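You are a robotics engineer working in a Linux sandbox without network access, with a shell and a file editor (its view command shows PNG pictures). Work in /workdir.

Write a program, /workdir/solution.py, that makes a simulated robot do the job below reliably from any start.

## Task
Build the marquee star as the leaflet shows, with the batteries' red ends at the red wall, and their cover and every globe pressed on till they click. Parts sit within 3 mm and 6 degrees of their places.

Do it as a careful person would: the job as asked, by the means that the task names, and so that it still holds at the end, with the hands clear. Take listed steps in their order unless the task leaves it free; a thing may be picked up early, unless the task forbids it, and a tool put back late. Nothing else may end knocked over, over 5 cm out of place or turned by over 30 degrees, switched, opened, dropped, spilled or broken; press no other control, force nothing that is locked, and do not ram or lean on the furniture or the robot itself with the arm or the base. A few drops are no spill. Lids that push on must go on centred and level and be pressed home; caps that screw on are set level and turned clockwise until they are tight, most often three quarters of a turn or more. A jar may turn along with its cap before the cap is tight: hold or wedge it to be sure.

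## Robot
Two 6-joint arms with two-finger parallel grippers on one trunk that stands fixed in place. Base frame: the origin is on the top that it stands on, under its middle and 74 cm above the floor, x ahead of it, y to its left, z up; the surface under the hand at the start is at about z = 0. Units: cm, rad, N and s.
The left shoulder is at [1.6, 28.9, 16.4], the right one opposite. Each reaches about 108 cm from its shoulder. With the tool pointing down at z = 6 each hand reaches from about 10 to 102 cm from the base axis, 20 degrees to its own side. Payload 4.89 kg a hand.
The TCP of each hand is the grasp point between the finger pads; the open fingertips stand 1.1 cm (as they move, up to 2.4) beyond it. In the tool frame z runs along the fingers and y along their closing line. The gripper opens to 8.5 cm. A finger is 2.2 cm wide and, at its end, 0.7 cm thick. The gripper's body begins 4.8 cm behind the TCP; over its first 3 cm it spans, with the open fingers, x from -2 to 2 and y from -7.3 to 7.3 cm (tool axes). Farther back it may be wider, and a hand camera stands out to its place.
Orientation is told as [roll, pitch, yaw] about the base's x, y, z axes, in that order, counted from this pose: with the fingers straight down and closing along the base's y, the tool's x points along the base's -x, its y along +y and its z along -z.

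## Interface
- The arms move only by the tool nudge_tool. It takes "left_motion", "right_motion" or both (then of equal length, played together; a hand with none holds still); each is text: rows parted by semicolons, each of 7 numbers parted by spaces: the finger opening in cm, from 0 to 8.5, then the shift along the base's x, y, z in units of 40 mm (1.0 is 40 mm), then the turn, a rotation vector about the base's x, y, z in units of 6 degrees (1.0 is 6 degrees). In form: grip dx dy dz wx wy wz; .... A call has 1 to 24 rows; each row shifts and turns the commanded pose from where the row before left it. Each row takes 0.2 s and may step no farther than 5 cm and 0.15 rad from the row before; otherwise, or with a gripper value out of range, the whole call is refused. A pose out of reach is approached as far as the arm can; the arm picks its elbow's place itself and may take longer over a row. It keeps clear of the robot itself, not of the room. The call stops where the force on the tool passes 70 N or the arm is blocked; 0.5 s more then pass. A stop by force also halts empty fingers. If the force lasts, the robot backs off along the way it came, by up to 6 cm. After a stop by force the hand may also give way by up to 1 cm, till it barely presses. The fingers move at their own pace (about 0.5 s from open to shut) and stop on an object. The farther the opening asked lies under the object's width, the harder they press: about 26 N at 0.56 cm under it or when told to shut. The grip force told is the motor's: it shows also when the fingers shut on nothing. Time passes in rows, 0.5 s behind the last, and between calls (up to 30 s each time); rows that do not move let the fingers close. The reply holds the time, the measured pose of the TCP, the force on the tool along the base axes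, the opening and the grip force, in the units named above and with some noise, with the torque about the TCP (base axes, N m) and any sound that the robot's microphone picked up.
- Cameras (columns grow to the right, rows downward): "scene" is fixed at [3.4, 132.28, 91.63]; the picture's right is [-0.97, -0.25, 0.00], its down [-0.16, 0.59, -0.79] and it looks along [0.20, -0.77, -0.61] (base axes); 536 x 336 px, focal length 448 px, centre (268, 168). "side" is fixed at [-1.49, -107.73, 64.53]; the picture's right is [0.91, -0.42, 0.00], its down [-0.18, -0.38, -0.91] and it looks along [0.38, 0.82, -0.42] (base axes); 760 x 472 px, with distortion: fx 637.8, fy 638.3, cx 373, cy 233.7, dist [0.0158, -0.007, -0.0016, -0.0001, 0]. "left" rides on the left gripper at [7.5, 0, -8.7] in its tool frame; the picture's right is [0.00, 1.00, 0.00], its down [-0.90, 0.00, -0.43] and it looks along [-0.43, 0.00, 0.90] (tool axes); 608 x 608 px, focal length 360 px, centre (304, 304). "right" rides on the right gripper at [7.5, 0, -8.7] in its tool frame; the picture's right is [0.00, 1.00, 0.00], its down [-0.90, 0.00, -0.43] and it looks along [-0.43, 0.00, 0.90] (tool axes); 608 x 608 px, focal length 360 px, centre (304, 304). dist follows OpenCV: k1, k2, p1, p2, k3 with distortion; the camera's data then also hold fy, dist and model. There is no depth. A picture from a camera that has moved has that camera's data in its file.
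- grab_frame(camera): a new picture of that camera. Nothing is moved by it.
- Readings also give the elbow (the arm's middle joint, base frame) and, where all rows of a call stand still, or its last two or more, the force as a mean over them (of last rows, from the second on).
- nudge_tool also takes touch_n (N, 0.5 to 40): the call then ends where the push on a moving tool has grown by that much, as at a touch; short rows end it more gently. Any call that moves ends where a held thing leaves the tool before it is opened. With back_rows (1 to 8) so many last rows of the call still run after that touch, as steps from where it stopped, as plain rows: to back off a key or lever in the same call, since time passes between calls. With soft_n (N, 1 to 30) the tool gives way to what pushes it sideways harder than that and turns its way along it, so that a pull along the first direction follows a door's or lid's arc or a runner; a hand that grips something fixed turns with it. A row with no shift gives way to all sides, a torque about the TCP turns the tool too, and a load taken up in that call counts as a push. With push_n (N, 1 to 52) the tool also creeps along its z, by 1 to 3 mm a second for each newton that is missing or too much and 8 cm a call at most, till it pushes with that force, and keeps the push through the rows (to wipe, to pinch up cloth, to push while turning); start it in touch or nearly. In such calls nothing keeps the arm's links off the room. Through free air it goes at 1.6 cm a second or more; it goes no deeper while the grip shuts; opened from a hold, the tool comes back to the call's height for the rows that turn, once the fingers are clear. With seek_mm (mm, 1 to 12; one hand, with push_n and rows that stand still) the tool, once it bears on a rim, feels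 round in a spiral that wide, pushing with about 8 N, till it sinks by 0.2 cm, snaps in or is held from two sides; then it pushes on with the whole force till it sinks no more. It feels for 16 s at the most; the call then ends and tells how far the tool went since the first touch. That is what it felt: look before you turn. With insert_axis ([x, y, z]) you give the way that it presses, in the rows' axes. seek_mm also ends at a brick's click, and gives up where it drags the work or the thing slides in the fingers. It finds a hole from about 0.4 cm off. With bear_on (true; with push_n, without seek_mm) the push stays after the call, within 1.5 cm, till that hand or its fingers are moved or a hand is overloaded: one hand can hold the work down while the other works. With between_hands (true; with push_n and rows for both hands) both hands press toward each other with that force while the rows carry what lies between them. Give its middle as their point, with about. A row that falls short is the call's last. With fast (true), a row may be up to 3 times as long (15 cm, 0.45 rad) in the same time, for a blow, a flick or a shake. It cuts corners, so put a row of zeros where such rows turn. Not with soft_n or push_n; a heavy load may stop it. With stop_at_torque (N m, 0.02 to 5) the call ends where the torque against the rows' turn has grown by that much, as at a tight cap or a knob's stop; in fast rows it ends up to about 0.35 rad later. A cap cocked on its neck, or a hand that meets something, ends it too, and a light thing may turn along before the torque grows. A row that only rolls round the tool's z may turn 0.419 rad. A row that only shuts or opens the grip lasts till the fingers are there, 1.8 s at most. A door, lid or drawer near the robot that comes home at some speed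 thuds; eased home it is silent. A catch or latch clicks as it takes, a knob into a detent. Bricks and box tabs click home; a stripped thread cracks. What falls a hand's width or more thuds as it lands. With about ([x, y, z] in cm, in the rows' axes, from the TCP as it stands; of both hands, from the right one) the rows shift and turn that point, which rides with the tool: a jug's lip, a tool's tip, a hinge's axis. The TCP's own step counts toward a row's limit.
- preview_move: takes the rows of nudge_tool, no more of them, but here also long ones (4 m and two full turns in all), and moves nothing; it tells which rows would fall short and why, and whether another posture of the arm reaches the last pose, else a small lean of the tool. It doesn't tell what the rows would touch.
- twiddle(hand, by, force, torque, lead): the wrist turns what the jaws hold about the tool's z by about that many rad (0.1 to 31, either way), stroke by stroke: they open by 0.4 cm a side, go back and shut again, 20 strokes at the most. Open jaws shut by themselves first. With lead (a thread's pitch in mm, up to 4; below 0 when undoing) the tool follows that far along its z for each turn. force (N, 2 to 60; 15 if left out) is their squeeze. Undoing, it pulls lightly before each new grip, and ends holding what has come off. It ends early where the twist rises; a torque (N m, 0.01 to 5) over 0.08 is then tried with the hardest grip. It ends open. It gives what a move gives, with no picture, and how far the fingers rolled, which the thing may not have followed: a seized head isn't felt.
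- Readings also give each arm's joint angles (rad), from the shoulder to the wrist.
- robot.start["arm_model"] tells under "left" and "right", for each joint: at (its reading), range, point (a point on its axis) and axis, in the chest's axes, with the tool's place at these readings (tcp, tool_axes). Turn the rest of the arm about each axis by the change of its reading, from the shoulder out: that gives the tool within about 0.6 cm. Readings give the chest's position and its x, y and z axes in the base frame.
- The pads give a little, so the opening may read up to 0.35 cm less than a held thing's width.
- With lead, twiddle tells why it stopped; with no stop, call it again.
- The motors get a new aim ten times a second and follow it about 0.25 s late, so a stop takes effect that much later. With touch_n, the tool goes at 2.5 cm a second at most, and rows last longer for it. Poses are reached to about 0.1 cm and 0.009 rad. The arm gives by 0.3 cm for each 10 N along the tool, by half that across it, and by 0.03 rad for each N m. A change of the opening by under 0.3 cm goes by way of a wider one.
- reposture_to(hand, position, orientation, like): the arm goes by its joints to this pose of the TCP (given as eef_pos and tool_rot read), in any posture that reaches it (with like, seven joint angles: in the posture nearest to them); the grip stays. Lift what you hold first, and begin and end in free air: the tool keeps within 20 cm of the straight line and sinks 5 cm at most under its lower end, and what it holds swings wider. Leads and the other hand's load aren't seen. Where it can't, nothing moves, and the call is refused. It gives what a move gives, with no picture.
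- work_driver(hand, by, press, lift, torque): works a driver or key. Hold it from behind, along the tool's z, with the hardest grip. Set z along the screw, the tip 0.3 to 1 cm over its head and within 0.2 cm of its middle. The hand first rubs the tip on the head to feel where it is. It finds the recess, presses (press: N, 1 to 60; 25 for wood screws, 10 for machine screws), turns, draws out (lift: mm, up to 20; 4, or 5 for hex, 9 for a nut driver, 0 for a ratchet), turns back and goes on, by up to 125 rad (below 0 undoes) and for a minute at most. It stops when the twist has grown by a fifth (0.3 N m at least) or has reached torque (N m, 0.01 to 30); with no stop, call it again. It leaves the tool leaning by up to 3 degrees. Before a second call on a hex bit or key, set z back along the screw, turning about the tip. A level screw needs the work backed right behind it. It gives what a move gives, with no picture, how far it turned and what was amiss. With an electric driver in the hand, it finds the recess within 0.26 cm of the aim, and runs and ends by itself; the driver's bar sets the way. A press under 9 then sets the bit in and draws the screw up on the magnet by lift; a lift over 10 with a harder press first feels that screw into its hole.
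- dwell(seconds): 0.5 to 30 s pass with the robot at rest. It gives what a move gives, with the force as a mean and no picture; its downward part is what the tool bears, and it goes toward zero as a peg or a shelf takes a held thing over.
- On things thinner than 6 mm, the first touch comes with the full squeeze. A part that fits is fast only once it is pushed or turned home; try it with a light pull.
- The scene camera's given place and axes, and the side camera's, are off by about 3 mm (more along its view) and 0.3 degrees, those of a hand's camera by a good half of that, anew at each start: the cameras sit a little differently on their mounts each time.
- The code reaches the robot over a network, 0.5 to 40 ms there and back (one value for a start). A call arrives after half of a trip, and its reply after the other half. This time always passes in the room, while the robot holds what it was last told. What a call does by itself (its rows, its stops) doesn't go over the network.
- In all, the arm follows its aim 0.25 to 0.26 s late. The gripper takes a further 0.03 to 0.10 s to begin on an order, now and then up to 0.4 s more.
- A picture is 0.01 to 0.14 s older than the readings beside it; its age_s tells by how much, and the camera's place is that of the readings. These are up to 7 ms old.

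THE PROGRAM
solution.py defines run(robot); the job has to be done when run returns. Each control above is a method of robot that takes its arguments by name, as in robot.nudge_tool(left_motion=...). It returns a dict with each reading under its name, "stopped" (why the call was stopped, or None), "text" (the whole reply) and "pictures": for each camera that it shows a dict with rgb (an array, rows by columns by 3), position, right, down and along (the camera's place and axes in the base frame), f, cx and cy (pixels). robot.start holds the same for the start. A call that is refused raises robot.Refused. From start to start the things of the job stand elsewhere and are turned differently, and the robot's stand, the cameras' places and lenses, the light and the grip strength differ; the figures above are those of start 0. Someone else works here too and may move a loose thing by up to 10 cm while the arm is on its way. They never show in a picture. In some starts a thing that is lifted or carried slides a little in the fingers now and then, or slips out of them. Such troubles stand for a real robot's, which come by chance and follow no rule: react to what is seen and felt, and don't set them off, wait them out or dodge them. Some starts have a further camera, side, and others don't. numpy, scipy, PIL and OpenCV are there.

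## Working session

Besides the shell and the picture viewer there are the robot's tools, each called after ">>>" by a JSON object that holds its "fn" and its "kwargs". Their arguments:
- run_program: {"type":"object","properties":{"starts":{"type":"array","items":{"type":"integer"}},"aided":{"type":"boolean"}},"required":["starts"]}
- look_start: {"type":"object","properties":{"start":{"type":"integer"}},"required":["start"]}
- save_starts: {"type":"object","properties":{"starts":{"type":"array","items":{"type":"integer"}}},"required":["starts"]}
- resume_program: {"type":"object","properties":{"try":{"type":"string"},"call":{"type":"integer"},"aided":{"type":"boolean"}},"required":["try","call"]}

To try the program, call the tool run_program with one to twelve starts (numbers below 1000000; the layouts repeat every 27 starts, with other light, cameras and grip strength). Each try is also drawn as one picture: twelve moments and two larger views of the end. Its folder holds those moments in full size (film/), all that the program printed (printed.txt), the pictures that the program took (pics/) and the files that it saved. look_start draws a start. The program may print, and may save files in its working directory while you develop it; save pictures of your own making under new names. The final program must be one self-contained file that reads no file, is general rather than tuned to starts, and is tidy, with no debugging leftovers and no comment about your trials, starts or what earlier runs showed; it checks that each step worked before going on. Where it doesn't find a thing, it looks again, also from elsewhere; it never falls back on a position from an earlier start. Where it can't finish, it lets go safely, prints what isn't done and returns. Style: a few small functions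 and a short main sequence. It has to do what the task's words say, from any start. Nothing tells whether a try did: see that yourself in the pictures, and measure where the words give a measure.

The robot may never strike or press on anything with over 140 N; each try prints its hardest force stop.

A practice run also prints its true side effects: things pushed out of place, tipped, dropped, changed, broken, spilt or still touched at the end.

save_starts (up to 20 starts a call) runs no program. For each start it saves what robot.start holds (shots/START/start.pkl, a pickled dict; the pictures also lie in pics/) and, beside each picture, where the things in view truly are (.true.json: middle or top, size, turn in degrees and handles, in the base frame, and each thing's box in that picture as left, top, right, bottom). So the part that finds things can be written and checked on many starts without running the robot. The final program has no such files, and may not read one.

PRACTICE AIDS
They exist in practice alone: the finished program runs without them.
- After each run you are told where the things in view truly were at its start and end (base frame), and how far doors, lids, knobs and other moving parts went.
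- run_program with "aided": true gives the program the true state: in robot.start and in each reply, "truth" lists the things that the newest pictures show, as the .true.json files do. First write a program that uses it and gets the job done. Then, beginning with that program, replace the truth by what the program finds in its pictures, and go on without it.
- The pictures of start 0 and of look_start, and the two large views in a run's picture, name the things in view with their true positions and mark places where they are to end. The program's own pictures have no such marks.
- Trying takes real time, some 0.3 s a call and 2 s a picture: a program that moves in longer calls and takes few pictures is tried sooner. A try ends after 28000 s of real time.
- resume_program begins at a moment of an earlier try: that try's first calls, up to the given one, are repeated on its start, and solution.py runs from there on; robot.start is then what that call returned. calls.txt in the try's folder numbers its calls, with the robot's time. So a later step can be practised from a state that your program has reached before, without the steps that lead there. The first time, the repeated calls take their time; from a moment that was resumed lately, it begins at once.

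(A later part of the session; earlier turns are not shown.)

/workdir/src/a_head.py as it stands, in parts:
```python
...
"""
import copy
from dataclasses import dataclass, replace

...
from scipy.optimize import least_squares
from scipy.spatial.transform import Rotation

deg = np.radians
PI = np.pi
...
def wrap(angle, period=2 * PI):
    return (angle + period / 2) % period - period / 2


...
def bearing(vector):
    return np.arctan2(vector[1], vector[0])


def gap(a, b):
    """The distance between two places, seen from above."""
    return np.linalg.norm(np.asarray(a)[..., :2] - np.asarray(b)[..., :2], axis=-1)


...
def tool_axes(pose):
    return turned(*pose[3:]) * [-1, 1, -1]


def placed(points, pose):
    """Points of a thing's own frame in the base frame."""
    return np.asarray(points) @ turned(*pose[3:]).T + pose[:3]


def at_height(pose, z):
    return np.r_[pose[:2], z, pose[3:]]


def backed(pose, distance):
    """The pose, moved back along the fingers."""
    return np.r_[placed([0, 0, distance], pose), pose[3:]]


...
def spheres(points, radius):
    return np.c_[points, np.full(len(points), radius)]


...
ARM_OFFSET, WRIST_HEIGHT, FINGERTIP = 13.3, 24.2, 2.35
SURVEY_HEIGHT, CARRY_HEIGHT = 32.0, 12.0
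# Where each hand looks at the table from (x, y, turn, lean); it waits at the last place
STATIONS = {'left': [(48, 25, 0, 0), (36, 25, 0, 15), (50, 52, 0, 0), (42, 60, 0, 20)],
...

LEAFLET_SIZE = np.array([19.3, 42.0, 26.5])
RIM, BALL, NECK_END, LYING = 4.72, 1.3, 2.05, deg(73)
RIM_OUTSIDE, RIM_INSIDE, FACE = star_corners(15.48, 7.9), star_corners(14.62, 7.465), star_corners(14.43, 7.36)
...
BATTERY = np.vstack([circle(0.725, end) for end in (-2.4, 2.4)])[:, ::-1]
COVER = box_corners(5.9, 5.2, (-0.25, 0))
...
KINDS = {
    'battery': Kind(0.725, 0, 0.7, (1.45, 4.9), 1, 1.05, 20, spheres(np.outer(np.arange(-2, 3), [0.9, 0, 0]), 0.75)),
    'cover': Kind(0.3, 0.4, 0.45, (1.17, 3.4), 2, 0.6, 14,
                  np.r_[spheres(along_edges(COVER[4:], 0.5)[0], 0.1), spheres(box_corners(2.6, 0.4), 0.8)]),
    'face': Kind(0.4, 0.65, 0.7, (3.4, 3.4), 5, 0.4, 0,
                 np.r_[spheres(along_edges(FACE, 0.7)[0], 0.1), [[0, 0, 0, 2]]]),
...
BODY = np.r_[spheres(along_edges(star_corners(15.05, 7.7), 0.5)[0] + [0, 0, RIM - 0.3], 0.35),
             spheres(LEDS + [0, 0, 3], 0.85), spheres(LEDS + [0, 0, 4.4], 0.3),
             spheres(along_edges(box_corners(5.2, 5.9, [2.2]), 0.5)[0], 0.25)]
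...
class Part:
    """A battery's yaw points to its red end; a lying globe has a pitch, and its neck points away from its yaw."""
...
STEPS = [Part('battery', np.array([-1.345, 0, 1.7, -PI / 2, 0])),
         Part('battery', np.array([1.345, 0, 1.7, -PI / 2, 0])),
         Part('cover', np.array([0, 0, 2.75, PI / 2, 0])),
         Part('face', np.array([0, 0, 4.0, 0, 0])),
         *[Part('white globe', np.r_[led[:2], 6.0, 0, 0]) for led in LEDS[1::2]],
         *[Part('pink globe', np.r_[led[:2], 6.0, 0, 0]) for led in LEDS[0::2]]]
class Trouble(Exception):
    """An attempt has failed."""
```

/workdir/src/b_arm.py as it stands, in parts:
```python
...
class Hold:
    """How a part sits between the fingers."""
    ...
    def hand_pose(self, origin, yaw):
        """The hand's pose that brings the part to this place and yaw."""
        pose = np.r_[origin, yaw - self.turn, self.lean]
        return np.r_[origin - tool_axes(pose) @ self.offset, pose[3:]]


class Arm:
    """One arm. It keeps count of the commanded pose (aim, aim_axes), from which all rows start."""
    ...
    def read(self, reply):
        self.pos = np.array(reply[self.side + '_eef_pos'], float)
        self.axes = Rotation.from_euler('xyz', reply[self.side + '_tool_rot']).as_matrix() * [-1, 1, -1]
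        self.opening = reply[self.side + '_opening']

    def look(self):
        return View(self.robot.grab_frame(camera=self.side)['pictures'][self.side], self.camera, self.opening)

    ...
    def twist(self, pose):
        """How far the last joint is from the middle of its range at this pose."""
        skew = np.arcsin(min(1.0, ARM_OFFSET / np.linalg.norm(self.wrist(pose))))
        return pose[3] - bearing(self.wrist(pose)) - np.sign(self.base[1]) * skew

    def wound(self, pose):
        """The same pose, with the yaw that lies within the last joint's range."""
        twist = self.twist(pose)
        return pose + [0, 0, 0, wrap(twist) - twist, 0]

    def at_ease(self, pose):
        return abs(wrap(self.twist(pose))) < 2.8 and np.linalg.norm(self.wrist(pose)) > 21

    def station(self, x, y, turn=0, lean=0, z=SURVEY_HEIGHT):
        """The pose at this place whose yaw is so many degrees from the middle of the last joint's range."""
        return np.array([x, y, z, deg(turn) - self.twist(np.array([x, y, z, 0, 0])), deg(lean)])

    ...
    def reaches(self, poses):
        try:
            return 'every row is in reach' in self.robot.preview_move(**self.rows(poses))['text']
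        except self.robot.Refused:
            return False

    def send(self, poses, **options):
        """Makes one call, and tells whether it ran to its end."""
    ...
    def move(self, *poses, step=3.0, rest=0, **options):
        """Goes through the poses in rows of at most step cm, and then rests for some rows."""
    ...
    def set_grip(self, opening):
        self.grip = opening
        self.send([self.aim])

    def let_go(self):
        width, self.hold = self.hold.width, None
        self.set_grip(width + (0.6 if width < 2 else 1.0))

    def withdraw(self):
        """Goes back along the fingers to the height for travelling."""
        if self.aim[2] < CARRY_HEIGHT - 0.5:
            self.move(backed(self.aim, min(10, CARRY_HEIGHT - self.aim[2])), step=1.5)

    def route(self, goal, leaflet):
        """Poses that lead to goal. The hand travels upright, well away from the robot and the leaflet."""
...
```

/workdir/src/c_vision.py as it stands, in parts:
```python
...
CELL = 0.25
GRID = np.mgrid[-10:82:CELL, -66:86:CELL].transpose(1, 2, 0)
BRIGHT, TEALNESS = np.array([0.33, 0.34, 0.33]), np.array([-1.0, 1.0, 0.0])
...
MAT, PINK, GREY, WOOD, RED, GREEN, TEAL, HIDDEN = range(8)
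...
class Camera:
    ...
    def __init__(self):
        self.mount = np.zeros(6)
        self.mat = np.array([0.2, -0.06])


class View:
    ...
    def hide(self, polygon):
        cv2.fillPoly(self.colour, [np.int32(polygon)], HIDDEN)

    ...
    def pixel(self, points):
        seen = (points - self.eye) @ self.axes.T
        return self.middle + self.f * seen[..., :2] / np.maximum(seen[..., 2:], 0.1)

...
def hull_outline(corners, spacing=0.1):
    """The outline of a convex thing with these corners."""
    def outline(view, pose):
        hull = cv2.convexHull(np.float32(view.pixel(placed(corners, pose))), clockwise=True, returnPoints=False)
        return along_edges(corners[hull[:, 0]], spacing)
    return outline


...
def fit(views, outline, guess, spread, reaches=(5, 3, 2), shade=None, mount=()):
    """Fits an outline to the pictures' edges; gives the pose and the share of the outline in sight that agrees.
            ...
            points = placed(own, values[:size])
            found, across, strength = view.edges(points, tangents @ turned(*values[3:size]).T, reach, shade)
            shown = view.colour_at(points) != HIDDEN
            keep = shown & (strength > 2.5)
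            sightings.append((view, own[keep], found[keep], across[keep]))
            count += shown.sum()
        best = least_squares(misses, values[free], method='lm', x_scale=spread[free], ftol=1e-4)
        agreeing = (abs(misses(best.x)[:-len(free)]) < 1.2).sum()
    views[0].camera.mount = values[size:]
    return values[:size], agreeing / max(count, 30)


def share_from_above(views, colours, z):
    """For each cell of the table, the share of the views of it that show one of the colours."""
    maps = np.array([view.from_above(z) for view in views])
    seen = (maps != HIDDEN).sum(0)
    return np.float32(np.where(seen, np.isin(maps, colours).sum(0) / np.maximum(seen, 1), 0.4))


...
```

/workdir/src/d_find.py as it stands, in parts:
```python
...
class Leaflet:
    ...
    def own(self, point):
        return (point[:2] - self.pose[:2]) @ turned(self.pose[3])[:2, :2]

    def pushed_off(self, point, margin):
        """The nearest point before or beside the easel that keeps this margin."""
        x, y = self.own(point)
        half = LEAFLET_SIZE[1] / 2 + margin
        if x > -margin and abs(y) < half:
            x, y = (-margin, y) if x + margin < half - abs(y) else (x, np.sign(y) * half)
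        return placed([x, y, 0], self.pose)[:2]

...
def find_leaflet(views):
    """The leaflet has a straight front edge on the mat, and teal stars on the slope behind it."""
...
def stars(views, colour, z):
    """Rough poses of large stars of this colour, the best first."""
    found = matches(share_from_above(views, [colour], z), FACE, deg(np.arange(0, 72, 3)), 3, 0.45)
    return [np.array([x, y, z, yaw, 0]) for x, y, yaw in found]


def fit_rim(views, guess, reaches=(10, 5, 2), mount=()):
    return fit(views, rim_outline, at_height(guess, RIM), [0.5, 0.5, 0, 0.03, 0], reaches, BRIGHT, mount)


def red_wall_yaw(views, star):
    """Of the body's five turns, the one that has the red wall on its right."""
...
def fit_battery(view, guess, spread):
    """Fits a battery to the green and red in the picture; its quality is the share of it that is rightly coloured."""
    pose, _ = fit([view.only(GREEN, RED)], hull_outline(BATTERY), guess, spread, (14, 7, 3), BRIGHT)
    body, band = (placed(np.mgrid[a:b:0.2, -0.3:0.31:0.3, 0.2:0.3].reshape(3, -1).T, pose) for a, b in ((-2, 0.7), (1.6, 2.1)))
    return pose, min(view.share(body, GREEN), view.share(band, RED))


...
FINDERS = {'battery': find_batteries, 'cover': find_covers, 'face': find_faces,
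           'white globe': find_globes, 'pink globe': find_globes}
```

```bash
cd /workdir && cat dev/t1.py | head -30; cat > src/e_bench.py <<'E'


# ---------------------------------------------------------------- the table

class Bench:
    """The two arms, and what is known of the things on the table."""

    def __init__(self, robot):
        self.left, self.right = Arm(robot, 'left'), Arm(robot, 'right')
        self.leaflet = self.star = self.free = None
        self.loose, self.done, self.surveys = [], [], 0

    def park(self, arm):
        place = arm.station(*PARKING[arm.side], z=CARRY_HEIGHT + 2 if arm.hold else SURVEY_HEIGHT)
        if not np.allclose(arm.aim, place, atol=0.5):
            arm.travel(place, self.leaflet)

    def travel(self, arm, goal):
        """Sends one hand to goal, with the other out of its way."""
        self.park(self.left if arm is self.right else self.right)
        arm.travel(goal, self.leaflet)

    def look_from(self, arm, poses):
        views = []
        for pose in poses:
            if arm.reaches(arm.route(pose, self.leaflet)):
                self.travel(arm, pose)
                views.append(arm.look())
        return views

    def survey(self):
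        """Finds everything anew, each time from somewhat other places."""
        shift = np.array([4, -3, 25, 0]) * ((self.surveys + 1) % 3 - 1)
        self.surveys += 1
        views = [view for arm in (self.left, self.right)
                 for view in self.look_from(arm, [arm.station(*place + shift) for place in STATIONS[arm.side]])]
        self.leaflet = find_leaflet(views)
        self.sight_star(self.right, self.rough_star(views), views)
        self.loose = []
        self.note(views)
        free = np.uint8(share_from_above(views, [MAT], 0.6) > 0.45)
        for solid in self.solids():
            hull = cv2.convexHull(np.int32((solid[:, :2] - GRID[0, 0])[:, ::-1] / CELL))
            cv2.polylines(cv2.fillConvexPoly(free, hull, 1), [hull], True, 1, int(3.4 / CELL))
        self.free = free > 0

    def has(self, name):
        return any(step.name == name for step in self.done)

    def rough_star(self, views):
        found = stars(views, TEAL, 4) if self.has('face') else stars(views, GREY, 3)
        for pose in found:
            if not self.leaflet.covers(pose):
                return pose
        raise Trouble('the body is not in sight')

    def sight_star(self, arm, around, others=()):
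        """Looks at the body from three sides. The first time, that also shows how the camera sits on its mount."""
        x, y = self.leaflet.pushed_off(around[:2], 11)
        views = self.look_from(arm, [arm.station(x, y, turn, z=z) for turn, z in ((-100, 20), (0, 14), (110, 17))])
        others = [view for view in others if view.camera is arm.camera]
        star, quality = fit_rim(views, self.rough_star(views + others), (14, 8, 4))
        if not arm.camera.mount.any() and quality > 0.3:
            star, quality = fit_rim(views + others, star, (4, 2, 2), [0.17] * 3 + [0.003] * 3)
        if quality < 0.5:
            raise Trouble('the body is not clear to see')
        if self.has('cover'):
            star[3] = self.star[3] + wrap(star[3] - self.star[3], 2 * PI / 5)
        else:
            star[3] = red_wall_yaw(views, star)
        self.star = at_height(star, 0)

    def place_of(self, step):
        return np.r_[placed(step.pose[:3], self.star), self.star[3] + step.pose[3], 0]

    def is_loose(self, part):
        """Whether a sighting can be a loose part, and no print on the leaflet or piece of the star."""
        taken = [self.place_of(step) for step in self.done if step.name == part.name]
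        taken += [self.star] if part.name == 'cover' else []
        return (-0.7 < part.pose[2] < 8 and not self.leaflet.covers(part.pose)
                and all(gap(part.pose, place) > 1.2 for place in taken))

    def note(self, views):
        """Enters the loose parts that these pictures show, and gives them back."""
        finders = dict.fromkeys(FINDERS[step.name] for step in STEPS if step not in self.done)
        found = [(part.quality / np.linalg.norm(part.pose[:3] - view.eye), part)
                 for view in views for finder in finders for part in finder(view) if self.is_loose(part)]
        found = [part for _, part in sorted(found, key=lambda entry: entry[0])]
        for part in found:
            self.loose = [old for old in self.loose if gap(old.pose, part.pose) > 1.2 + (old.name == part.name) * 0.4]
            self.loose.append(part)
        return found

    def solids(self, without=None):
        """The body and the parts, each as spheres."""
        things = [(BODY, self.star), *[(KINDS[step.name].solid, self.place_of(step)) for step in self.done],
                  *[(KINDS[part.name].solid, part.pose) for part in self.loose if part is not without]]
        return [np.c_[placed(solid[:, :3], pose), solid[:, 3]] for solid, pose in things]

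    def obstacles(self, around, without=None):
        """All that stands near a place, as spheres. Whatever else covers the mat is taken to be as high as the rack."""
        cells = GRID[::2, ::2][~self.free[::2, ::2]]
        cells = cells[gap(cells, around) < 9]
        tall = np.vstack([self.leaflet.solid(), *self.solids(without)])
        return np.vstack([tall[gap(tall, around) < 30], np.c_[cells, np.tile([1.1, 0], (len(cells), 1))]])

    def free_spot(self, arm, radius):
        """A place near the hand where a part can be put down and gripped again from any side."""
        spots = GRID[::4, ::4].reshape(-1, 2)
        room = ndimage.distance_transform_edt(self.free)[::4, ::4].ravel() * CELL + 1.5
        room = np.minimum(room, KDTree(np.vstack([self.leaflet.solid(), *self.solids()])[:, :2]).query(spots)[0])
        merit = np.minimum(room - radius, 7) - 0.08 * gap(spots, arm.aim)
        handy = (abs(gap(spots, arm.base) - 48) < 20) & (gap(spots, [0, 0]) > 15)
        return spots[np.argmax(np.where(handy, merit, -np.inf))]


# ---------------------------------------------------------------- planning

def clearance(pose, opening, obstacles):
    """How near the hand comes to the spheres on its way along the fingers to this pose."""
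    half = opening / 2
    blocks = np.array([  # from x, to x, half the width in y, front end in z
        [-1.1, 1.1, half + 0.8, FINGERTIP], [-1.4, 1.4, half + 1.6, FINGERTIP - 1.5], [-2, 2, half + 3.3, -1.4],
        [-2, 2, 7.3, -4], [-6, 3.75, 4, -7.3], [3, 9.5, 2, -7], [-5, 5, 5, -14]])[..., None]
    x, y, z = ((obstacles[:, :3] - pose[:3]) @ tool_axes(pose)).T
    outside = np.maximum([np.maximum(blocks[:, 0] - x, x - blocks[:, 1]), abs(y) - blocks[:, 2], z - blocks[:, 3]], 0)
    return (np.linalg.norm(outside, axis=0) - obstacles[:, 3]).min(initial=9)


@dataclass
class Option:
    """A pose that the hand could take, with the opening that it needs there."""
    cost: float
    pose: np.ndarray
    opening: float
    obstacles: np.ndarray
    hold: Hold = None
    part: Part = None


def choose(bench, arm, options, purpose):
    """The option within reach that is best by its own cost, its clearance and the wrist's twist."""
    ranked = []
    for option in options:
        pose = arm.wound(option.pose)
        room = clearance(pose, option.opening, option.obstacles) if arm.at_ease(pose) else -1
        if room >= 0:
            cost = option.cost + 14 * max(0, 0.6 - room) ** 2 + 0.1 * abs(arm.twist(pose))
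            ranked.append(replace(option, cost=cost, pose=pose))
    for option in sorted(ranked, key=lambda option: option.cost)[:80]:
        if arm.reaches([*arm.route(backed(option.pose, 8), bench.leaflet), option.pose]):
            return option
    raise Trouble(f'there is no way to {purpose}')


def seat_poses(bench, hold, step):
    place, turns = bench.place_of(step), KINDS[step.name].turns
    return [hold.hand_pose(place[:3], place[3] + 2 * PI * k / turns) for k in range(turns)]


def grasps(bench, arm, part, step):
    """The ways to grip a part. Unless the hand is upright and in line with it, it has to be put down and gripped again."""
    kind, lying = KINDS[part.name], part.pose[4] > 0
    obstacles = bench.obstacles(part.pose, part)
    count = max(kind.turns, 4)
    for index, pitch in itertools.product(range(count), deg([0, 15, -15, 27, -27, 36, -36, 45, -45])):
        turn, crosswise = 2 * PI * index / count, count == 4 and index % 2
        depth = min(0.9, (kind.room - 0.2 - 1.1 * abs(np.sin(pitch))) / np.cos(pitch))
        pose = backed(np.r_[part.pose[:3] + [0, 0, kind.grip], part.pose[3] - turn, pitch], FINGERTIP - depth)
        offset = (part.pose[:3] - pose[:3]) @ tool_axes(pose)
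        hold = Hold(part.name, kind.widths[crosswise], offset, turn, pitch, kind.rest, not (lying or crosswise or pitch))
        hold.ready = hold.ready and any(arm.at_ease(seat) for seat in seat_poses(bench, hold, step))
        cost = 2.5 * (not hold.ready) + 0.5 * crosswise + abs(pitch) + 0.02 * gap(pose, arm.aim) + 3 * (1 - part.quality)
        if lying:
            righted = pitch - LYING * np.cos(turn)
            if index % (count // 2) == 0 and abs(righted) < deg(47):
                hold.lean, cost = righted, cost + 1.5 * abs(righted) - 1
            else:
                hold.rest, cost = BALL, cost + 3
        yield Option(cost, pose, hold.width + 1.2, obstacles, hold, part)
        yield Option(cost + 0.7, pose, hold.width + 0.6, obstacles, hold, part)
E
cat > src/f_steps.py <<'E'


# ---------------------------------------------------------------- working

def pick(bench, arm, step):
    """Goes to a part for this step, makes sure of its place from close by, and lifts it."""
    seen = []
    for _ in range(6):
        options = [option for part in bench.loose if part.name == step.name for option in grasps(bench, arm, part, step)]
        best = choose(bench, arm, options, f'grip a {step.name}')
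        above = backed(best.pose, 7 + KINDS[step.name].radius)
        sure = best.part in seen and gap(above, arm.aim) < 6
        arm.grip = best.opening
        bench.travel(arm, above)
        bench.loose.remove(best.part)
        if sure:
            return grip(arm, best.pose, best.hold)
        seen = bench.note([arm.look()])
    raise Trouble(f'no {step.name} is clear to see')


def grip(arm, pose, hold):
    opening = arm.grip
    if not (arm.move(backed(pose, 1.2), step=1, rest=2, touch_n=6) and arm.move(pose, step=0.3, touch_n=5)):
        arm.move(np.r_[arm.aim[:2], arm.pos[2] + 0.2, arm.aim[3:]])
        if arm.pos[2] > pose[2] + 1.6:
            raise Trouble(f'something is in the way to the {hold.name}')
    arm.set_grip(0)
    if not -0.5 < arm.opening - hold.width < 0.35:
        arm.set_grip(opening)
        raise Trouble(f'the fingers missed the {hold.name}')
    arm.hold = hold
    arm.withdraw()


def put_down(bench, arm):
    """Stands the held part on a free spot."""
    hold = arm.hold
    origin = np.r_[bench.free_spot(arm, KINDS[hold.name].radius), hold.rest]
    obstacles = bench.obstacles(origin)
    options = [Option(0, hold.hand_pose(origin, yaw), hold.width + 1, obstacles) for yaw in deg(np.arange(0, 360, 15))]
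    pose = choose(bench, arm, options, f'put the {hold.name} down').pose
    bench.travel(arm, backed(pose, 8))
    if arm.move(at_height(pose, pose[2] + 1), step=1, touch_n=6):
        arm.move(at_height(pose, pose[2] - 0.8), step=0.1, touch_n=2)
    arm.let_go()
    arm.withdraw()
    bench.loose.append(Part(hold.name, np.r_[origin, pose[3] + hold.turn, LYING * (hold.rest == BALL)]))


def fetch(bench, arm, step):
    """Ends with a part for this step in a grip in which it can be fitted."""
    for _ in range(4):
        pick(bench, arm, step)
        if arm.hold.ready:
            return
        put_down(bench, arm)
    raise Trouble(f'the {step.name} can only be gripped askew')


def fit_held(view, name, guess):
    if name == 'battery':
        rough, quality = fit_battery(view, guess, [0.3, 0.3, 0.05, 0.01, 0])
        return fit([view], hull_outline(BATTERY), rough, [0.1, 0.1, 0.1, 0.01, 0.02], (3, 2))[0], quality
    if name == 'cover':
        return fit([view], hull_outline(COVER), guess, [0.3, 0.3, 0.1, 0.02, 0.02], (8, 4, 2))
    if name == 'face':
        return fit([view], face_outline, guess, [0.5, 0.5, 0.2, 0.05, 0.03], (16, 8, 4, 2), TEALNESS)
    pose, quality = fit([view], globe_outline, np.r_[guess, 0], [0.2, 0.2, 0.15, 0, 0.04, 0.04], (8, 4, 2))
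    return np.r_[placed([0, 0, -NECK_END], pose) + [0, 0, NECK_END], pose[3:5]], quality


def measure_hold(view, arm):
    """Corrects arm.hold by what the picture shows between the fingers."""
    hold, yaw = arm.hold, bearing(arm.axes[:, 1]) - PI / 2
    fits = [fit_held(view, hold.name, np.r_[arm.pos + arm.axes @ (hold.offset + [slid, 0, 0]), yaw + hold.turn, 0])
            for slid in (0, -0.3, 0.3, -0.6, 0.6)]
    pose, quality = max(fits, key=lambda result: round(result[1], 1))
    if quality < 0.6:
        raise Trouble(f'the {hold.name} sits badly in the fingers')
    hold.offset, hold.turn = (pose[:3] - arm.pos) @ arm.axes, pose[3] - yaw
    if hold.name == 'face':
        view.hide(view.pixel(placed(FACE, pose)))


def press(arm, seat, kind):
    """Feels for the opening, presses the part home and tells whether it is seated."""
    ready = at_height(seat, seat[2] + kind.entry + 0.8)
    if not arm.move(ready, step=1, rest=2, touch_n=6):
        return False
    for peck in range(4):
        arm.move(at_height(seat, seat[2] - 0.3), step=0.15, touch_n=2.5)
        if arm.pos[2] - seat[2] > kind.entry and (peck >= 2 or not kind.force):
            arm.send([arm.aim] * 5, push_n=8, seek_mm=2)
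        if arm.pos[2] - seat[2] <= kind.entry:
            if kind.force:
                arm.move(at_height(arm.aim, seat[2] - 1), step=0.15, touch_n=kind.force)
            return abs(arm.pos[2] - seat[2]) < 0.5 and (arm.clicked or not kind.force)
        arm.move(ready, rest=2)
    return False


def insert(bench, arm, step):
    """Lines the held part up with its place, both seen in one picture, and fits it."""
    def seat():
        options = [Option(0, pose, arm.opening + 1, bench.leaflet.solid()) for pose in seat_poses(bench, arm.hold, step)]
        return choose(bench, arm, options, f'bring the {step.name} to its place').pose

    arm.clicked = False
    for _ in range(5):
        bench.travel(arm, at_height(seat(), CARRY_HEIGHT))
        view = arm.look()
        measure_hold(view, arm)
        star, quality = fit_rim([view], bench.star)
        if quality < 0.5:
            bench.sight_star(bench.right, bench.star)
            continue
        bench.star = at_height(star, 0)
        if press(arm, seat(), KINDS[step.name]):
            bench.done.append(step)
            arm.let_go()
            return arm.withdraw()
    raise Trouble(f'the {step.name} does not go home')


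def carry_out(bench, step):
    """Does one step of the leaflet. After a failed attempt it frees the hand and looks at everything again."""
    arm = bench.left if step.name == 'face' else bench.right
    for attempt in range(6):
        try:
            if arm.hold:
                put_down(bench, arm)
            if attempt or not bench.surveys:
                bench.survey()
            if not arm.camera.mount.any():
                bench.sight_star(arm, bench.star)
            fetch(bench, arm, step)
            return insert(bench, arm, step)
        except Trouble as trouble:
            print(f'Fitting a {step.name}: {trouble}.')


def stand_clear(bench):
    for arm in (bench.right, bench.left):
        with contextlib.suppress(Trouble):
            if arm.hold:
                put_down(bench, arm)
            bench.park(arm)


def run(robot):
    bench = Bench(robot)
    for step in STEPS:
        carry_out(bench, step)
        if step not in bench.done:
            break
    stand_clear(bench)
    missing = [step.name for step in STEPS if step not in bench.done]
    print('Not fitted: ' + ', '.join(missing) + '.' if missing else 'The star is built.')
E
python - <<'E'
p='/workdir/src/a_head.py'; s=open(p).read()
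s=s.replace("import copy\n","import contextlib\nimport copy\nimport itertools\n").replace("from scipy.spatial.transform","from scipy.spatial import KDTree\nfrom scipy.spatial.transform")
i=s.index("# Where each hand looks"); j=s.index("LEAFLET_SIZE =")
s=s[:i]+'''PARKING = {'left': (42, 60), 'right': (48, -42)}
# Where each hand looks at the table from: x, y, and its turn and lean in degrees
STATIONS = {'left': [(48, 25, 0, 0), (36, 25, 0, 15), (50, 52, 0, 0), (42, 60, 0, 20)],
            'right': [(52, -40, 0, 0), (40, -44, 15, 20), (32, -18, 20, 20), (22, -2, -30, 20),
                      (36, 12, -50, 15), (48, -12, -20, 0)]}

'''+s[j:]
open(p,'w').write(s)
p='/workdir/src/b_arm.py'; s=open(p).read()
s+='''
    def travel(self, goal, leaflet):
        self.withdraw()
        if not self.move(*self.route(goal, leaflet), step=4, rest=2):
            raise Trouble(f'the {self.side} hand was stopped on its way')
'''
open(p,'w').write(s)
p='/workdir/src/d_find.py'; s=open(p).read()
s=s.replace('''    def pushed_off(self''','''    def covers(self, point):
        x, y = self.own(point)
        return x > 0 and abs(y) < LEAFLET_SIZE[1] / 2 + 0.5

    def pushed_off(self''')
open(p,'w').write(s)
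p='/workdir/src/c_vision.py'; s=open(p).read()
s=s.replace('''    views[0].camera.mount = values[size:]
''','''    views[0].camera.mount = values[size:]
''')
open(p,'w').write(s)
p='/workdir/src/e_bench.py'; s=open(p).read()
open(p,'w').write(s)
E
cat > dev/dbg.py <<'E'


# ---- development trace
import time as _t, traceback as _tb, pickle as _pk
np.set_printoptions(suppress=True, precision=2, linewidth=200)
_F = open('trace.txt', 'w'); _S = dict(n=0, pic=0, t=0, truth=[], t0=_t.time())
def _log(*a): print('%4d %4.0f' % (_S['n'], _S['t']), *a, file=_F, flush=True)
class _Robot:
    def __init__(s, r): s.r = r; s.start = r.start; s.Refused = r.Refused
    def __getattr__(s, k):
        def call(**kw):
            _S['n'] += 1; out = getattr(s.r, k)(**kw); _S['t'] = out.get('t', _S['t'])
            if k == 'grab_frame':
                _S['pic'] += 1; _S['truth'] = out.get('truth', [])
            if k == 'nudge_tool':
                side = 'left' if 'left_motion' in kw else 'right'
                heard = [l for l in out['text'].split('\n') if 'heard' in l or 'seek' in l or 'spiral' in l]
                o = {a: b for a, b in kw.items() if 'motion' not in a}
                if o or out['stopped'] or heard or 'out of reach' in out['text']:
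                    _log('   nudge', side[0], o, np.array(out[side + '_eef_pos']), 'F', np.array(out[side + '_contact_force']).round(1), 'op', out[side + '_opening'], str(out['stopped'] or '')[:70], ' '.join(heard)[:160])
            return out
        return call
def _wrap(name, after=None, before=None):
    f = globals()[name]
    def g(*a, **k):
        if before: before(*a, **k)
        r = f(*a, **k)
        if after: after(r, *a, **k)
        return r
    globals()[name] = g
def _d(p): return np.r_[p[:3], np.degrees(p[3:])]
_wrap('carry_out', before=lambda b, s: _log('STEP', STEPS.index(s), s.name, 'real %.0f' % (_t.time() - _S['t0'])))
_wrap('choose', lambda r, b, a, o, p: _log('  choose', p, 'cost %.2f' % r.cost, _d(r.pose), 'clear %.2f' % clearance(r.pose, r.opening, r.obstacles), *((_d(r.part.pose), 'q%.2f' % r.part.quality, 'ready' if r.hold.ready else 'RELAY lean %.0f' % np.degrees(r.hold.lean)) if r.part else ())) if 'bring' not in p else None)
_wrap('fit_rim', lambda r, v, g, *a: _log('  rim', len(v), _d(r[0]), 'moved', _d(r[0] - g)[[0, 1, 3]], 'q%.2f' % r[1], *([v[0].camera.mount * [1, 1, 1, 57, 57, 57]] if len(a) > 1 else [])))
_H = []
_wrap('fit_held', lambda r, *a: _H.append(r))
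def _mh(v, a): _H.clear(); _S['old'] = (a.hold.offset.copy(), a.hold.turn); _pk.dump((a.pos, a.axes, a.opening, a.hold.name, a.hold.offset, a.hold.turn, a.camera.mount, a.camera.mat), open('held_%03d.pkl' % _S['n'], 'wb'))
_wrap('measure_hold', lambda r, v, a: _log('  held', a.hold.offset, 'change', a.hold.offset - _S['old'][0], 'turn %.2f' % np.degrees(a.hold.turn - _S['old'][1]), 'q', np.array([h[1] for h in _H]), 'pitch %.1f' % np.degrees(max(_H, key=lambda h: round(h[1], 1))[0][4])), _mh)
_wrap('press', lambda r, a, s, k: _log('  pressed', r, 'off', a.pos - s[:3], 'yaw %.2f' % np.degrees(wrap(bearing(a.axes[:, 1]) - PI / 2 - s[3]))), lambda a, s, k: _log('  seat', _d(s)))
_sv = Bench.survey
def _survey(s):
    _sv(s); _log('  leaflet', _d(s.leaflet.pose), 'star', _d(s.star), 'real %.0f' % (_t.time() - _S['t0']))
    _log('  loose', '; '.join('%s %s %.2f' % (p.name[:5], _d(p.pose).round(1), p.quality) for p in sorted(s.loose, key=lambda p: p.name)))
    cv2.imwrite('free_%d.png' % s.surveys, np.uint8(s.free[::-1, ::-1]) * 255)
Bench.survey = _survey
_ti = Trouble.__init__
def _tr(s, *a): _log('TROUBLE', *a); _ti(s, *a)
Trouble.__init__ = _tr
_run = run
def run(robot):
    try: _run(_Robot(robot))
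    except Exception: _log(_tb.format_exc()); raise
    _log('END pics', _S['pic'], 'real %.0f' % (_t.time() - _S['t0']))
E
cat > mk.sh <<'E'
#!/bin/sh
cd /workdir; cat src/[a-z]_*.py > solution.py; [ "$1" = final ] || cat dev/dbg.py >> solution.py; python -m py_compile solution.py; wc -l solution.py
E
chmod +x mk.sh; ./mk.sh
```

```text
exec(open('/workdir/dev/lib.py').read())
import time
for d in DIRS:
    L=views(d,lambda l:l['tag'] in('survey','cal')); S=[l['view'] for l in L if l['tag']=='survey']; C=[l['view'] for l in L if l['tag']=='cal']
    from truth import things; T={t['name']:t for t in things(int(d.split('start')[1])%27)}
    t0=time.time(); lf=find_leaflet(S); t=T['star leaflet']; a=deg(t['yaw']+90)
    o=d[-7:]+' leaf %s %.0f'%((lf.own(np.array(t['centre']))-[9.65,0]),np.degrees(lf.pose[3]-a)) if lf else 'NOLEAF'
    t=T['star face']; a=deg(t['yaw']+90); f=find_star(S,TEAL,FACE_TOP); o+=' face %s %.0f'%(f[:2]-(t['centre'][:2]-1.375*heading(a)),np.degrees(wrap(f[3]-a,2*PI/5)))
    t=T['marquee star']; a=deg(t['yaw']+90); hub=t['centre'][:2]-1.45*heading(a); s=find_star(S,GREY,RIM); o+=' star %s %.0f'%(s[:2]-hub,np.degrees(wrap(s[3]-a,2*PI/5)))
    s1,q1=fit_rim(C,s,(14,8,4)); s2,q2=fit_rim(C+S[4:],s1,(4,2,2),[.17]*3+[.003]*3)
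    y=red_wall_yaw(C,s2)
    print(o,'%.2f %.2f'%(q1,q2),s2[:2]-hub,'%.1f'%np.degrees(wrap(y-a)),C[0].camera.mount*[1,1,1,100,100,100],'%.1fs'%(time.time()-t0))
    np.save(d+'/mount.npy',C[0].camera.mount)
    up, side = np.mgrid[1:10:0.5, -20:20:0.5].reshape(2, -1); c=np.array([v.colour_at(placed(np.c_[up/2+.5,side,up],lf.pose)) for v in S])
    print('      ',np.bincount(c.ravel())[[MAT,GREY,TEAL]]/(c!=HIDDEN).sum(),*[(100*(fit_rim([v],s2+[.15,-.1,0,.005,0])[0]-s2)[[0,1,3]]*[1,1,10]).round(1) for v in C])
1033 solution.py
```

```bash
cd /workdir && sed -i 's/stars(views, GREY, 3)/stars(views, GREY, RIM)/' src/e_bench.py && ./mk.sh
```

```text
1033 solution.py
```

>>> {"fn": "run_program", "kwargs": {"starts": [1], "aided": true}}

```text
start 1: the program ran to its end; ended at 402 s after 251 calls; force stops 0; side effects: none; picture: runs/014_start1/film.png
truly, at the start (base frame, cm): marquee star middle [38.1, 13.2, 2.4], turned -90.0 degrees; star face middle [30.3, 51.6, 0.9], turned 117.0 degrees; green battery middle [17.5, 10.8, 0.7], turned -73.0 degrees; green battery middle [19.2, 1.5, 0.7], turned -168.0 degrees; battery cover middle [10.8, -8.5, 0.5], turned -98.0 degrees; pink globe middle [31.4, -10.7, 2.2], turned -85.0 degrees; white globe middle [31.8, -15.5, 2.2], turned -85.0 degrees; pink globe middle [32.6, -25.0, 2.2], turned -85.0 degrees; white globe middle [32.2, -20.3, 2.2], turned -85.0 degrees; pink globe middle [46.5, -6.1, 1.6], turned 33.0 degrees; white globe middle [33.6, -32.8, 1.6], turned 137.0 degrees; pink globe middle [46.8, -11.2, 1.6], turned 52.0 degrees; white globe middle [55.9, -17.9, 1.6], turned 31.0 degrees; pink globe middle [51.4, -32.7, 1.6], turned 97.0 degrees; white globe middle [48.1,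 -18.0, 1.6], turned -158.0 degrees; star leaflet middle [64.7, 10.6, 13.3], turned -89.0 degrees
truly, at the end (base frame, cm): marquee star middle [38.1, 13.2, 2.4], turned -90.0 degrees; star face middle [30.3, 51.6, 0.9], turned 117.0 degrees; green battery middle [17.5, 10.8, 0.7], turned -73.0 degrees; green battery middle [19.2, 1.5, 0.7], turned -168.0 degrees; battery cover middle [10.8, -8.5, 0.5], turned -98.0 degrees; pink globe middle [31.4, -10.7, 2.2], turned -85.0 degrees; white globe middle [31.8, -15.5, 2.2], turned -85.0 degrees; pink globe middle [32.6, -25.0, 2.2], turned -85.0 degrees; white globe middle [32.2, -20.3, 2.2], turned -85.0 degrees; pink globe middle [46.5, -6.1, 1.6], turned 33.0 degrees; white globe middle [33.6, -32.8, 1.6], turned 137.0 degrees; pink globe middle [46.8, -11.2, 1.6], turned 52.0 degrees; white globe middle [55.9, -17.9, 1.6], turned 31.0 degrees; pink globe middle [51.4, -32.7, 1.6], turned 97.0 degrees; white globe middle [48.1, -18.0, 1.6], turned -158.0 degrees; globe holder middle [35.0, -20.0, 0.6], turned -85.0 degrees
Fitting a battery: the body is not clear to see.
Fitting a battery: the body is not clear to see.
Fitting a battery: the body is not clear to see.
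Fitting a battery: the body is not clear to see.
Fitting a battery: the body is not clear to see.
Fitting a battery: the body is not clear to see.
Not fitted: battery, battery, cover, face, white globe, white globe, white globe, white globe, white globe, pink globe, pink globe, pink globe, pink globe, pink globe.
```

```bash
cd /workdir && head -20 runs/014_start1/trace.txt; ls runs/014_start1/pics | head -40 | tr '\n' ' '
```

```text
   0    0 STEP 0 battery real 0
  40   55   rim 3 [36.47 13.28  4.72  0.35  0.  ] moved [0.22 0.03 0.35] q0.24
  40   55 TROUBLE the body is not clear to see
  82  123   rim 3 [36.49 13.3   4.72  0.35  0.  ] moved [0.24 0.05 0.35] q0.27
  82  123 TROUBLE the body is not clear to see
 124  192   rim 3 [36.48 13.26  4.72  0.36  0.  ] moved [0.23 0.01 0.36] q0.25
 124  192 TROUBLE the body is not clear to see
 165  254   rim 3 [36.45 13.28  4.72  0.41  0.  ] moved [0.2  0.03 0.41] q0.30
 165  254 TROUBLE the body is not clear to see
 207  323   rim 3 [36.46 13.28  4.72  0.32  0.  ] moved [0.21 0.03 0.32] q0.29
 207  323 TROUBLE the body is not clear to see
 249  392   rim 3 [36.48 13.29  4.72  0.47  0.  ] moved [0.23 0.04 0.47] q0.27
 249  392 TROUBLE the body is not clear to see
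 251  402 END pics 78 real 452
000_left.json 000_left.png 000_right.json 000_right.png 000_scene.json 000_scene.png 000_side.json 000_side.png 005_left.json 005_left.png 008_left.json 008_left.png 012_left.json 012_left.png 015_left.json 015_left.png 019_right.json 019_right.png 022_right.json 022_right.png 026_right.json 026_right.png 029_right.json 029_right.png 033_right.json 033_right.png 036_right.json 036_right.png 040_right.json 040_right.png 044_right.json 044_right.png 047_right.json 047_right.png 055_left.json 055_left.png 058_left.json 058_left.png 062_left.json 062_left.png 
```

```bash
cd /workdir && python - <<'E'
p='/workdir/src/e_bench.py'; s=open(p).read()
i=s.index("        if not arm.camera.mount.any() and quality"); j=s.index("        if self.has('cover')")
s=s[:i]+'''        if not arm.camera.calibrated:
            star, quality = fit_rim(views + others, star, (4, 2, 2), [0.17] * 3 + [0.003] * 3)
            arm.camera.calibrated = quality > 0.6
            arm.camera.mount *= arm.camera.calibrated
        if quality <= 0.6:
            raise Trouble('the body is not clear to see')
'''+s[j:]
open(p,'w').write(s)
p='/workdir/src/c_vision.py'; s=open(p).read()
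s=s.replace("        self.mount = np.zeros(6)\n","        self.mount, self.calibrated = np.zeros(6), False\n")
open(p,'w').write(s)
p='/workdir/src/f_steps.py'; s=open(p).read()
s=s.replace("if not arm.camera.mount.any():","if not arm.camera.calibrated:")
open(p,'w').write(s)
E
./mk.sh
```

```text
1035 solution.py
```

>>> {"fn": "run_program", "kwargs": {"starts": [1], "aided": true}}

```text
start 1: the program crashed; ended at 173 s after 97 calls; force stops 0; side effects: none; picture: runs/015_start1/film.png
truly, at the start (base frame, cm): marquee star middle [38.1, 13.2, 2.4], turned -90.0 degrees; star face middle [30.3, 51.6, 0.9], turned 117.0 degrees; green battery middle [17.5, 10.8, 0.7], turned -73.0 degrees; green battery middle [19.2, 1.5, 0.7], turned -168.0 degrees; battery cover middle [10.8, -8.5, 0.5], turned -98.0 degrees; pink globe middle [31.4, -10.7, 2.2], turned -85.0 degrees; white globe middle [31.8, -15.5, 2.2], turned -85.0 degrees; pink globe middle [32.6, -25.0, 2.2], turned -85.0 degrees; white globe middle [32.2, -20.3, 2.2], turned -85.0 degrees; pink globe middle [46.5, -6.1, 1.6], turned 33.0 degrees; white globe middle [33.6, -32.8, 1.6], turned 137.0 degrees; pink globe middle [46.8, -11.2, 1.6], turned 52.0 degrees; white globe middle [55.9, -17.9, 1.6], turned 31.0 degrees; pink globe middle [51.4, -32.7, 1.6], turned 97.0 degrees; white globe middle [48.1, -18.0, 1.6], turned -158.0 degrees; star leaflet middle [64.7, 10.6, 13.3], turned -89.0 degrees
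truly, at the end (base frame, cm): marquee star middle [37.9, 13.1, 2.4], turned -90.0 degrees; star face middle [30.3, 51.6, 0.9], turned 117.0 degrees; battery cover middle [36.4, 13.1, 3.0], turned -90.0 degrees; pink globe middle [31.4, -10.7, 2.2], turned -85.0 degrees; white globe middle [31.8, -15.5, 2.2], turned -85.0 degrees; pink globe middle [32.6, -25.0, 2.2], turned -85.0 degrees; white globe middle [32.2, -20.3, 2.2], turned -85.0 degrees; pink globe middle [46.5, -6.1, 1.6], turned 33.0 degrees; white globe middle [33.6, -32.8, 1.6], turned 137.0 degrees; pink globe middle [46.8, -11.2, 1.6], turned 52.0 degrees; white globe middle [55.9, -17.9, 1.6], turned 31.0 degrees; pink globe middle [51.4, -32.7, 1.6], turned 97.0 degrees; white globe middle [48.1, -18.0, 1.6], turned -158.0 degrees; star leaflet middle [64.7, 10.6, 13.3], turned -89.0 degrees; globe holder middle [35.0, -20.0, 0.6], turned -85.0 degrees
Traceback (most recent call last):
  File "solution.py", line 1033, in run
    try: _run(_Robot(robot))
         ~~~~^^^^^^^^^^^^^^^
  File "solution.py", line 977, in run
    carry_out(bench, step)
    ~~~~~~~~~^^^^^^^^^^^^^
  File "solution.py", line 1009, in g
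    r = f(*a, **k)
  File "solution.py", line 959, in carry_out
    bench.sight_star(arm, bench.star)
    ~~~~~~~~~~~~~~~~^^^^^^^^^^^^^^^^^
  File "solution.py", line 702, in sight_star
    star, quality = fit_rim(views, self.rough_star(views + others), (14, 8, 4))
                                   ~~~~~~~~~~~~~~~^^^^^^^^^^^^^^^^
  File "solution.py", line 691, in rough_star
    found = stars(views, TEAL, 4) if self.has('face') else stars(views, GREY, RIM)
                                                           ~~~~~^^^^^^^^^^^^^^^^^^
  File "solution.py", line 546, in stars
    found = matches(share_from_above(views, [colour], z), FACE, deg(np.arange(0, 72, 3)), 3, 0.45)
  File "solution.py", line 494, in matches
    scores.append(cv2.filter2D(image, -1, np.float32(inside / inside.sum() - around / around.sum())))
                  ~~~~~~~~~~~~^^^^^^^^^^^^^^^^^^^^^^^^^^^^^^^^^^^^^^^^^^^^^^^^^^^^^^^^^^^^^^^^^^^^^^
cv2.error: OpenCV(4.12.0) :-1: error: (-5:Bad argument) in function 'filter2D'
> Overload resolution failed:
>  - src is not a numpy array, neither a scalar
>  - Expected Ptr<cv::UMat> for argument 'src'
```

```bash
cd /workdir && cut -c1-230 runs/015_start1/trace.txt | head -70; tail -8 runs/015_start1/calls.txt | cut -c1-400
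```

```text
   0    0 STEP 0 battery real 0
  40   56   rim 3 [36.48 13.29  4.72  0.37  0.  ] moved [0.23 0.04 0.37] q0.31
  40   56   rim 9 [36.58 13.2   4.72  0.33  0.  ] moved [ 0.1  -0.09 -0.03] q0.94 [ 0.03  0.09 -0.42 -0.03  0.14  0.03]
  40   56   leaflet [54.75 10.25  0.    0.    0.  ] star [36.58 13.2   0.    0.33  0.  ] real 96
  40   56   loose batte [ 17.5  10.8   0.7 -71.9   0. ] 1.00; batte [  19.2    1.6    0.7 -167.7    0. ] 1.00; cover [10.9 -8.4  0.6 82.5  0. ] 1.00; face [31.5 52.1  0.6 63.   0. ] 1.00; pink  [ 31.5 -10.5   2.3   0.    0. ] 1.00
  41   56   choose grip a battery cost 0.46 [ 17.46  10.82   2.58 108.14   0.  ] clear 3.01 [ 17.46  10.82   0.73 -71.86   0.  ] q1.00 ready
  44   81   choose grip a battery cost 0.08 [ 17.46  10.96   2.58 107.2    0.  ] clear 3.01 [ 17.46  10.96   0.73 -72.8    0.  ] q1.00 ready
  46   89    nudge r {'touch_n': 6} [17.3  10.98  3.73] F [-0.4  0.4  0.8] op 2.67  
  47   90    nudge r {'touch_n': 5} [17.38 10.98  2.62] F [0.1 0.8 0.1] op 2.67  
  52   96   held [ 0.19 -0.04  1.63] change [ 0.19 -0.04 -0.22] turn 0.32 q [1.   1.   1.   0.89 1.  ] pitch -0.9
  52   96   rim 1 [36.58 13.2   4.72  0.35  0.  ] moved [0.   0.   0.01] q0.88
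  53   96   seat [35.19 13.39  3.33 90.03  0.  ]
  54  100    nudge r {'touch_n': 6} [34.99 13.47  5.23] F [ 0.1 -0.4 -0.6] op 1.46  
  55  103    nudge r {'touch_n': 2.5} [35.19 13.38  4.01] F [ 1.  -0.8 -0.4] op 1.46 stopped in row 10 (right hand): the force on the tool changed by as mu 
  56  106    nudge r {'touch_n': 20} [35.22 13.39  3.5 ] F [-0.2 -0.4  1.6] op 1.46 stopped in row 11 (right hand): the force on the tool changed by as mu heard: snap
  56  106   pressed True off [0.03 0.   0.17] yaw 0.04
  58  108 STEP 1 battery real 143
  59  108   choose grip a battery cost 1.47 [19.25  1.58  2.57 12.6   0.  ] clear 2.98 [  19.25    1.58    0.72 -167.4     0.  ] q0.67 ready
  62  113   choose grip a battery cost 0.08 [19.27  1.54  2.58 12.43  0.  ] clear 2.95 [  19.27    1.54    0.73 -167.57    0.  ] q1.00 ready
  64  120    nudge r {'touch_n': 6} [19.28  1.53  3.8 ] F [-0.4 -0.5  0.1] op 2.63  
  65  122    nudge r {'touch_n': 5} [19.27  1.54  2.53] F [ 0.  -0.2  0.1] op 2.63  
  70  129   held [0.05 0.   1.73] change [ 0.05  0.   -0.12] turn -0.14 q [1. 1. 1. 1. 1.] pitch -0.2
  70  129   rim 1 [36.57 13.22  4.72  0.39  0.  ] moved [-0.01  0.02  0.04] q0.94
  71  129   seat [37.92 13.28  3.43 90.53  0.  ]
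  72  133    nudge r {'touch_n': 6} [37.95 13.29  5.34] F [ 0.6 -0.5 -0.3] op 1.38  
  73  136    nudge r {'touch_n': 2.5} [38.03 13.29  4.17] F [-1.2  1.5  0. ] op 1.38 stopped in row 10 (right hand): the force on the tool changed by as mu 
  74  138    nudge r {'touch_n': 20} [37.96 13.26  3.57] F [-3.2  0.2  2. ] op 1.41 stopped in row 12 (right hand): the force on the tool changed by as mu heard: snap
  74  138   pressed True off [ 0.04 -0.02  0.14] yaw -0.06
  76  141 STEP 2 cover real 173
  77  141   choose grip a cover cost 0.77 [10.86 -8.5   2.71 82.71  0.  ] clear 3.28 [10.86 -8.5   0.21 82.71  0.  ] q0.99 ready
  80  146   choose grip a cover cost 0.04 [10.86 -8.42  2.82 82.27  0.  ] clear 3.31 [10.86 -8.42  0.32 82.27  0.  ] q1.00 ready
  82  153    nudge r {'touch_n': 6} [11.02 -8.43  4.05] F [-0.1  0.2  1. ] op 2.39  
  83  155    nudge r {'touch_n': 5} [10.98 -8.5   2.87] F [ 0.  -0.8  0.2] op 2.39  
  88  162   held [-0.02 -0.05  2.6 ] change [-0.02 -0.05  0.1 ] turn 0.01 q [0.99 0.99 0.99 0.43 0.59] pitch 0.3
  88  162   rim 1 [36.39 13.18  4.72  0.4   0.  ] moved [-0.18 -0.04  0.  ] q0.93
  89  162   seat [36.35 13.16  5.35 90.38  0.  ]
  90  166    nudge r {'touch_n': 6} [36.48 13.28  6.88] F [ 0.4 -0.2 -0.1] op 1.22  
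  91  168    nudge r {'touch_n': 2.5} [36.44 13.23  5.36] F [-1.4  2.3 -1.1] op 1.22 stopped in row 11 (right hand): the force on the tool changed by as mu heard: snap
  92  170    nudge r {'touch_n': 14} [36.42 13.24  5.34] F [-0.2  0.7  0.4] op 1.22 stopped in row 6 (right hand): the force on the tool changed by as muc 
  92  170   pressed True off [ 0.07  0.08 -0.01] yaw -0.26
  94  173 STEP 3 face real 200
  97  173 Traceback (most recent call last):
  File "solution.py", line 1033, in run
    try: _run(_Robot(robot))
         ~~~~^^^^^^^^^^^^^^^
  File "solution.py", line 977, in run
    carry_out(bench, step)
    ~~~~~~~~~^^^^^^^^^^^^^
  File "solution.py", line 1009, in g
    r = f(*a, **k)
  File "solution.py", line 959, in carry_out
    bench.sight_star(arm, bench.star)
    ~~~~~~~~~~~~~~~~^^^^^^^^^^^^^^^^^
  File "solution.py", line 702, in sight_star
    star, quality = fit_rim(views, self.rough_star(views + others), (14, 8, 4))
                                   ~~~~~~~~~~~~~~~^^^^^^^^^^^^^^^^
  File "solution.py", line 691, in rough_star
    found = stars(views, TEAL, 4) if self.has('face') else stars(views, GREY, RIM)
                                                           ~~~~~^^^^^^^^^^^^^^^^^^
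  File "solution.py", line 546, in stars
    found = matches(share_from_above(views, [colour], z), FACE, deg(np.arange(0, 72, 3)), 3, 0.45)
  File "solution.py", line 494, in matches
    scores.append(cv2.filter2D(image, -1, np.float32(inside / inside.sum() - around / around.sum())))
                  ~~~~~~~~~~~~^^^^^^^^^^^^^^^^^^^^^^^^^^^^^^^^^^^^^^^^^^^^^^^^^^^^^^^^^^^^^^^^^^^^^^
cv2.error: OpenCV(4.12.0) :-1: error: (-5:Bad argument) in function 'filter2D'
> Overload resolution failed:
>  - src is not a numpy array, neither a scalar
>  - Expected Ptr<cv::UMat> for argument 'src'


90 165.6 s nudge_tool
91 168.3 s nudge_tool
92 170.0 s nudge_tool
93 171.1 s nudge_tool
94 172.6 s nudge_tool
95 172.7 s preview_move
96 172.7 s preview_move
97 172.7 s preview_move
```

```bash
cd /workdir && python - <<'E'
p='/workdir/src/e_bench.py'; s=open(p).read()
i=s.index("    def travel(self, arm, goal)"); j=s.index("    def survey")
s=s[:i]+'''    def make_way(self, arm):
        self.park(self.left if arm is self.right else self.right)

    def travel(self, arm, goal):
        self.make_way(arm)
        arm.travel(goal, self.leaflet)

    def reaches(self, arm, goal, *beyond):
        self.make_way(arm)
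        return arm.reaches([*arm.route(goal, self.leaflet), *beyond])

    def look_from(self, arm, poses):
        views = []
        for pose in poses:
            if self.reaches(arm, pose):
                self.travel(arm, pose)
                views.append(arm.look())
        if not views:
            raise Trouble(f'the {arm.side} hand has no place to look from')
        return views

'''+s[j:]
s=s.replace("if arm.reaches([*arm.route(backed(option.pose, 8), bench.leaflet), option.pose]):","if bench.reaches(arm, backed(option.pose, 8), option.pose):")
open(p,'w').write(s)
E
./mk.sh
```

```text
1043 solution.py
```

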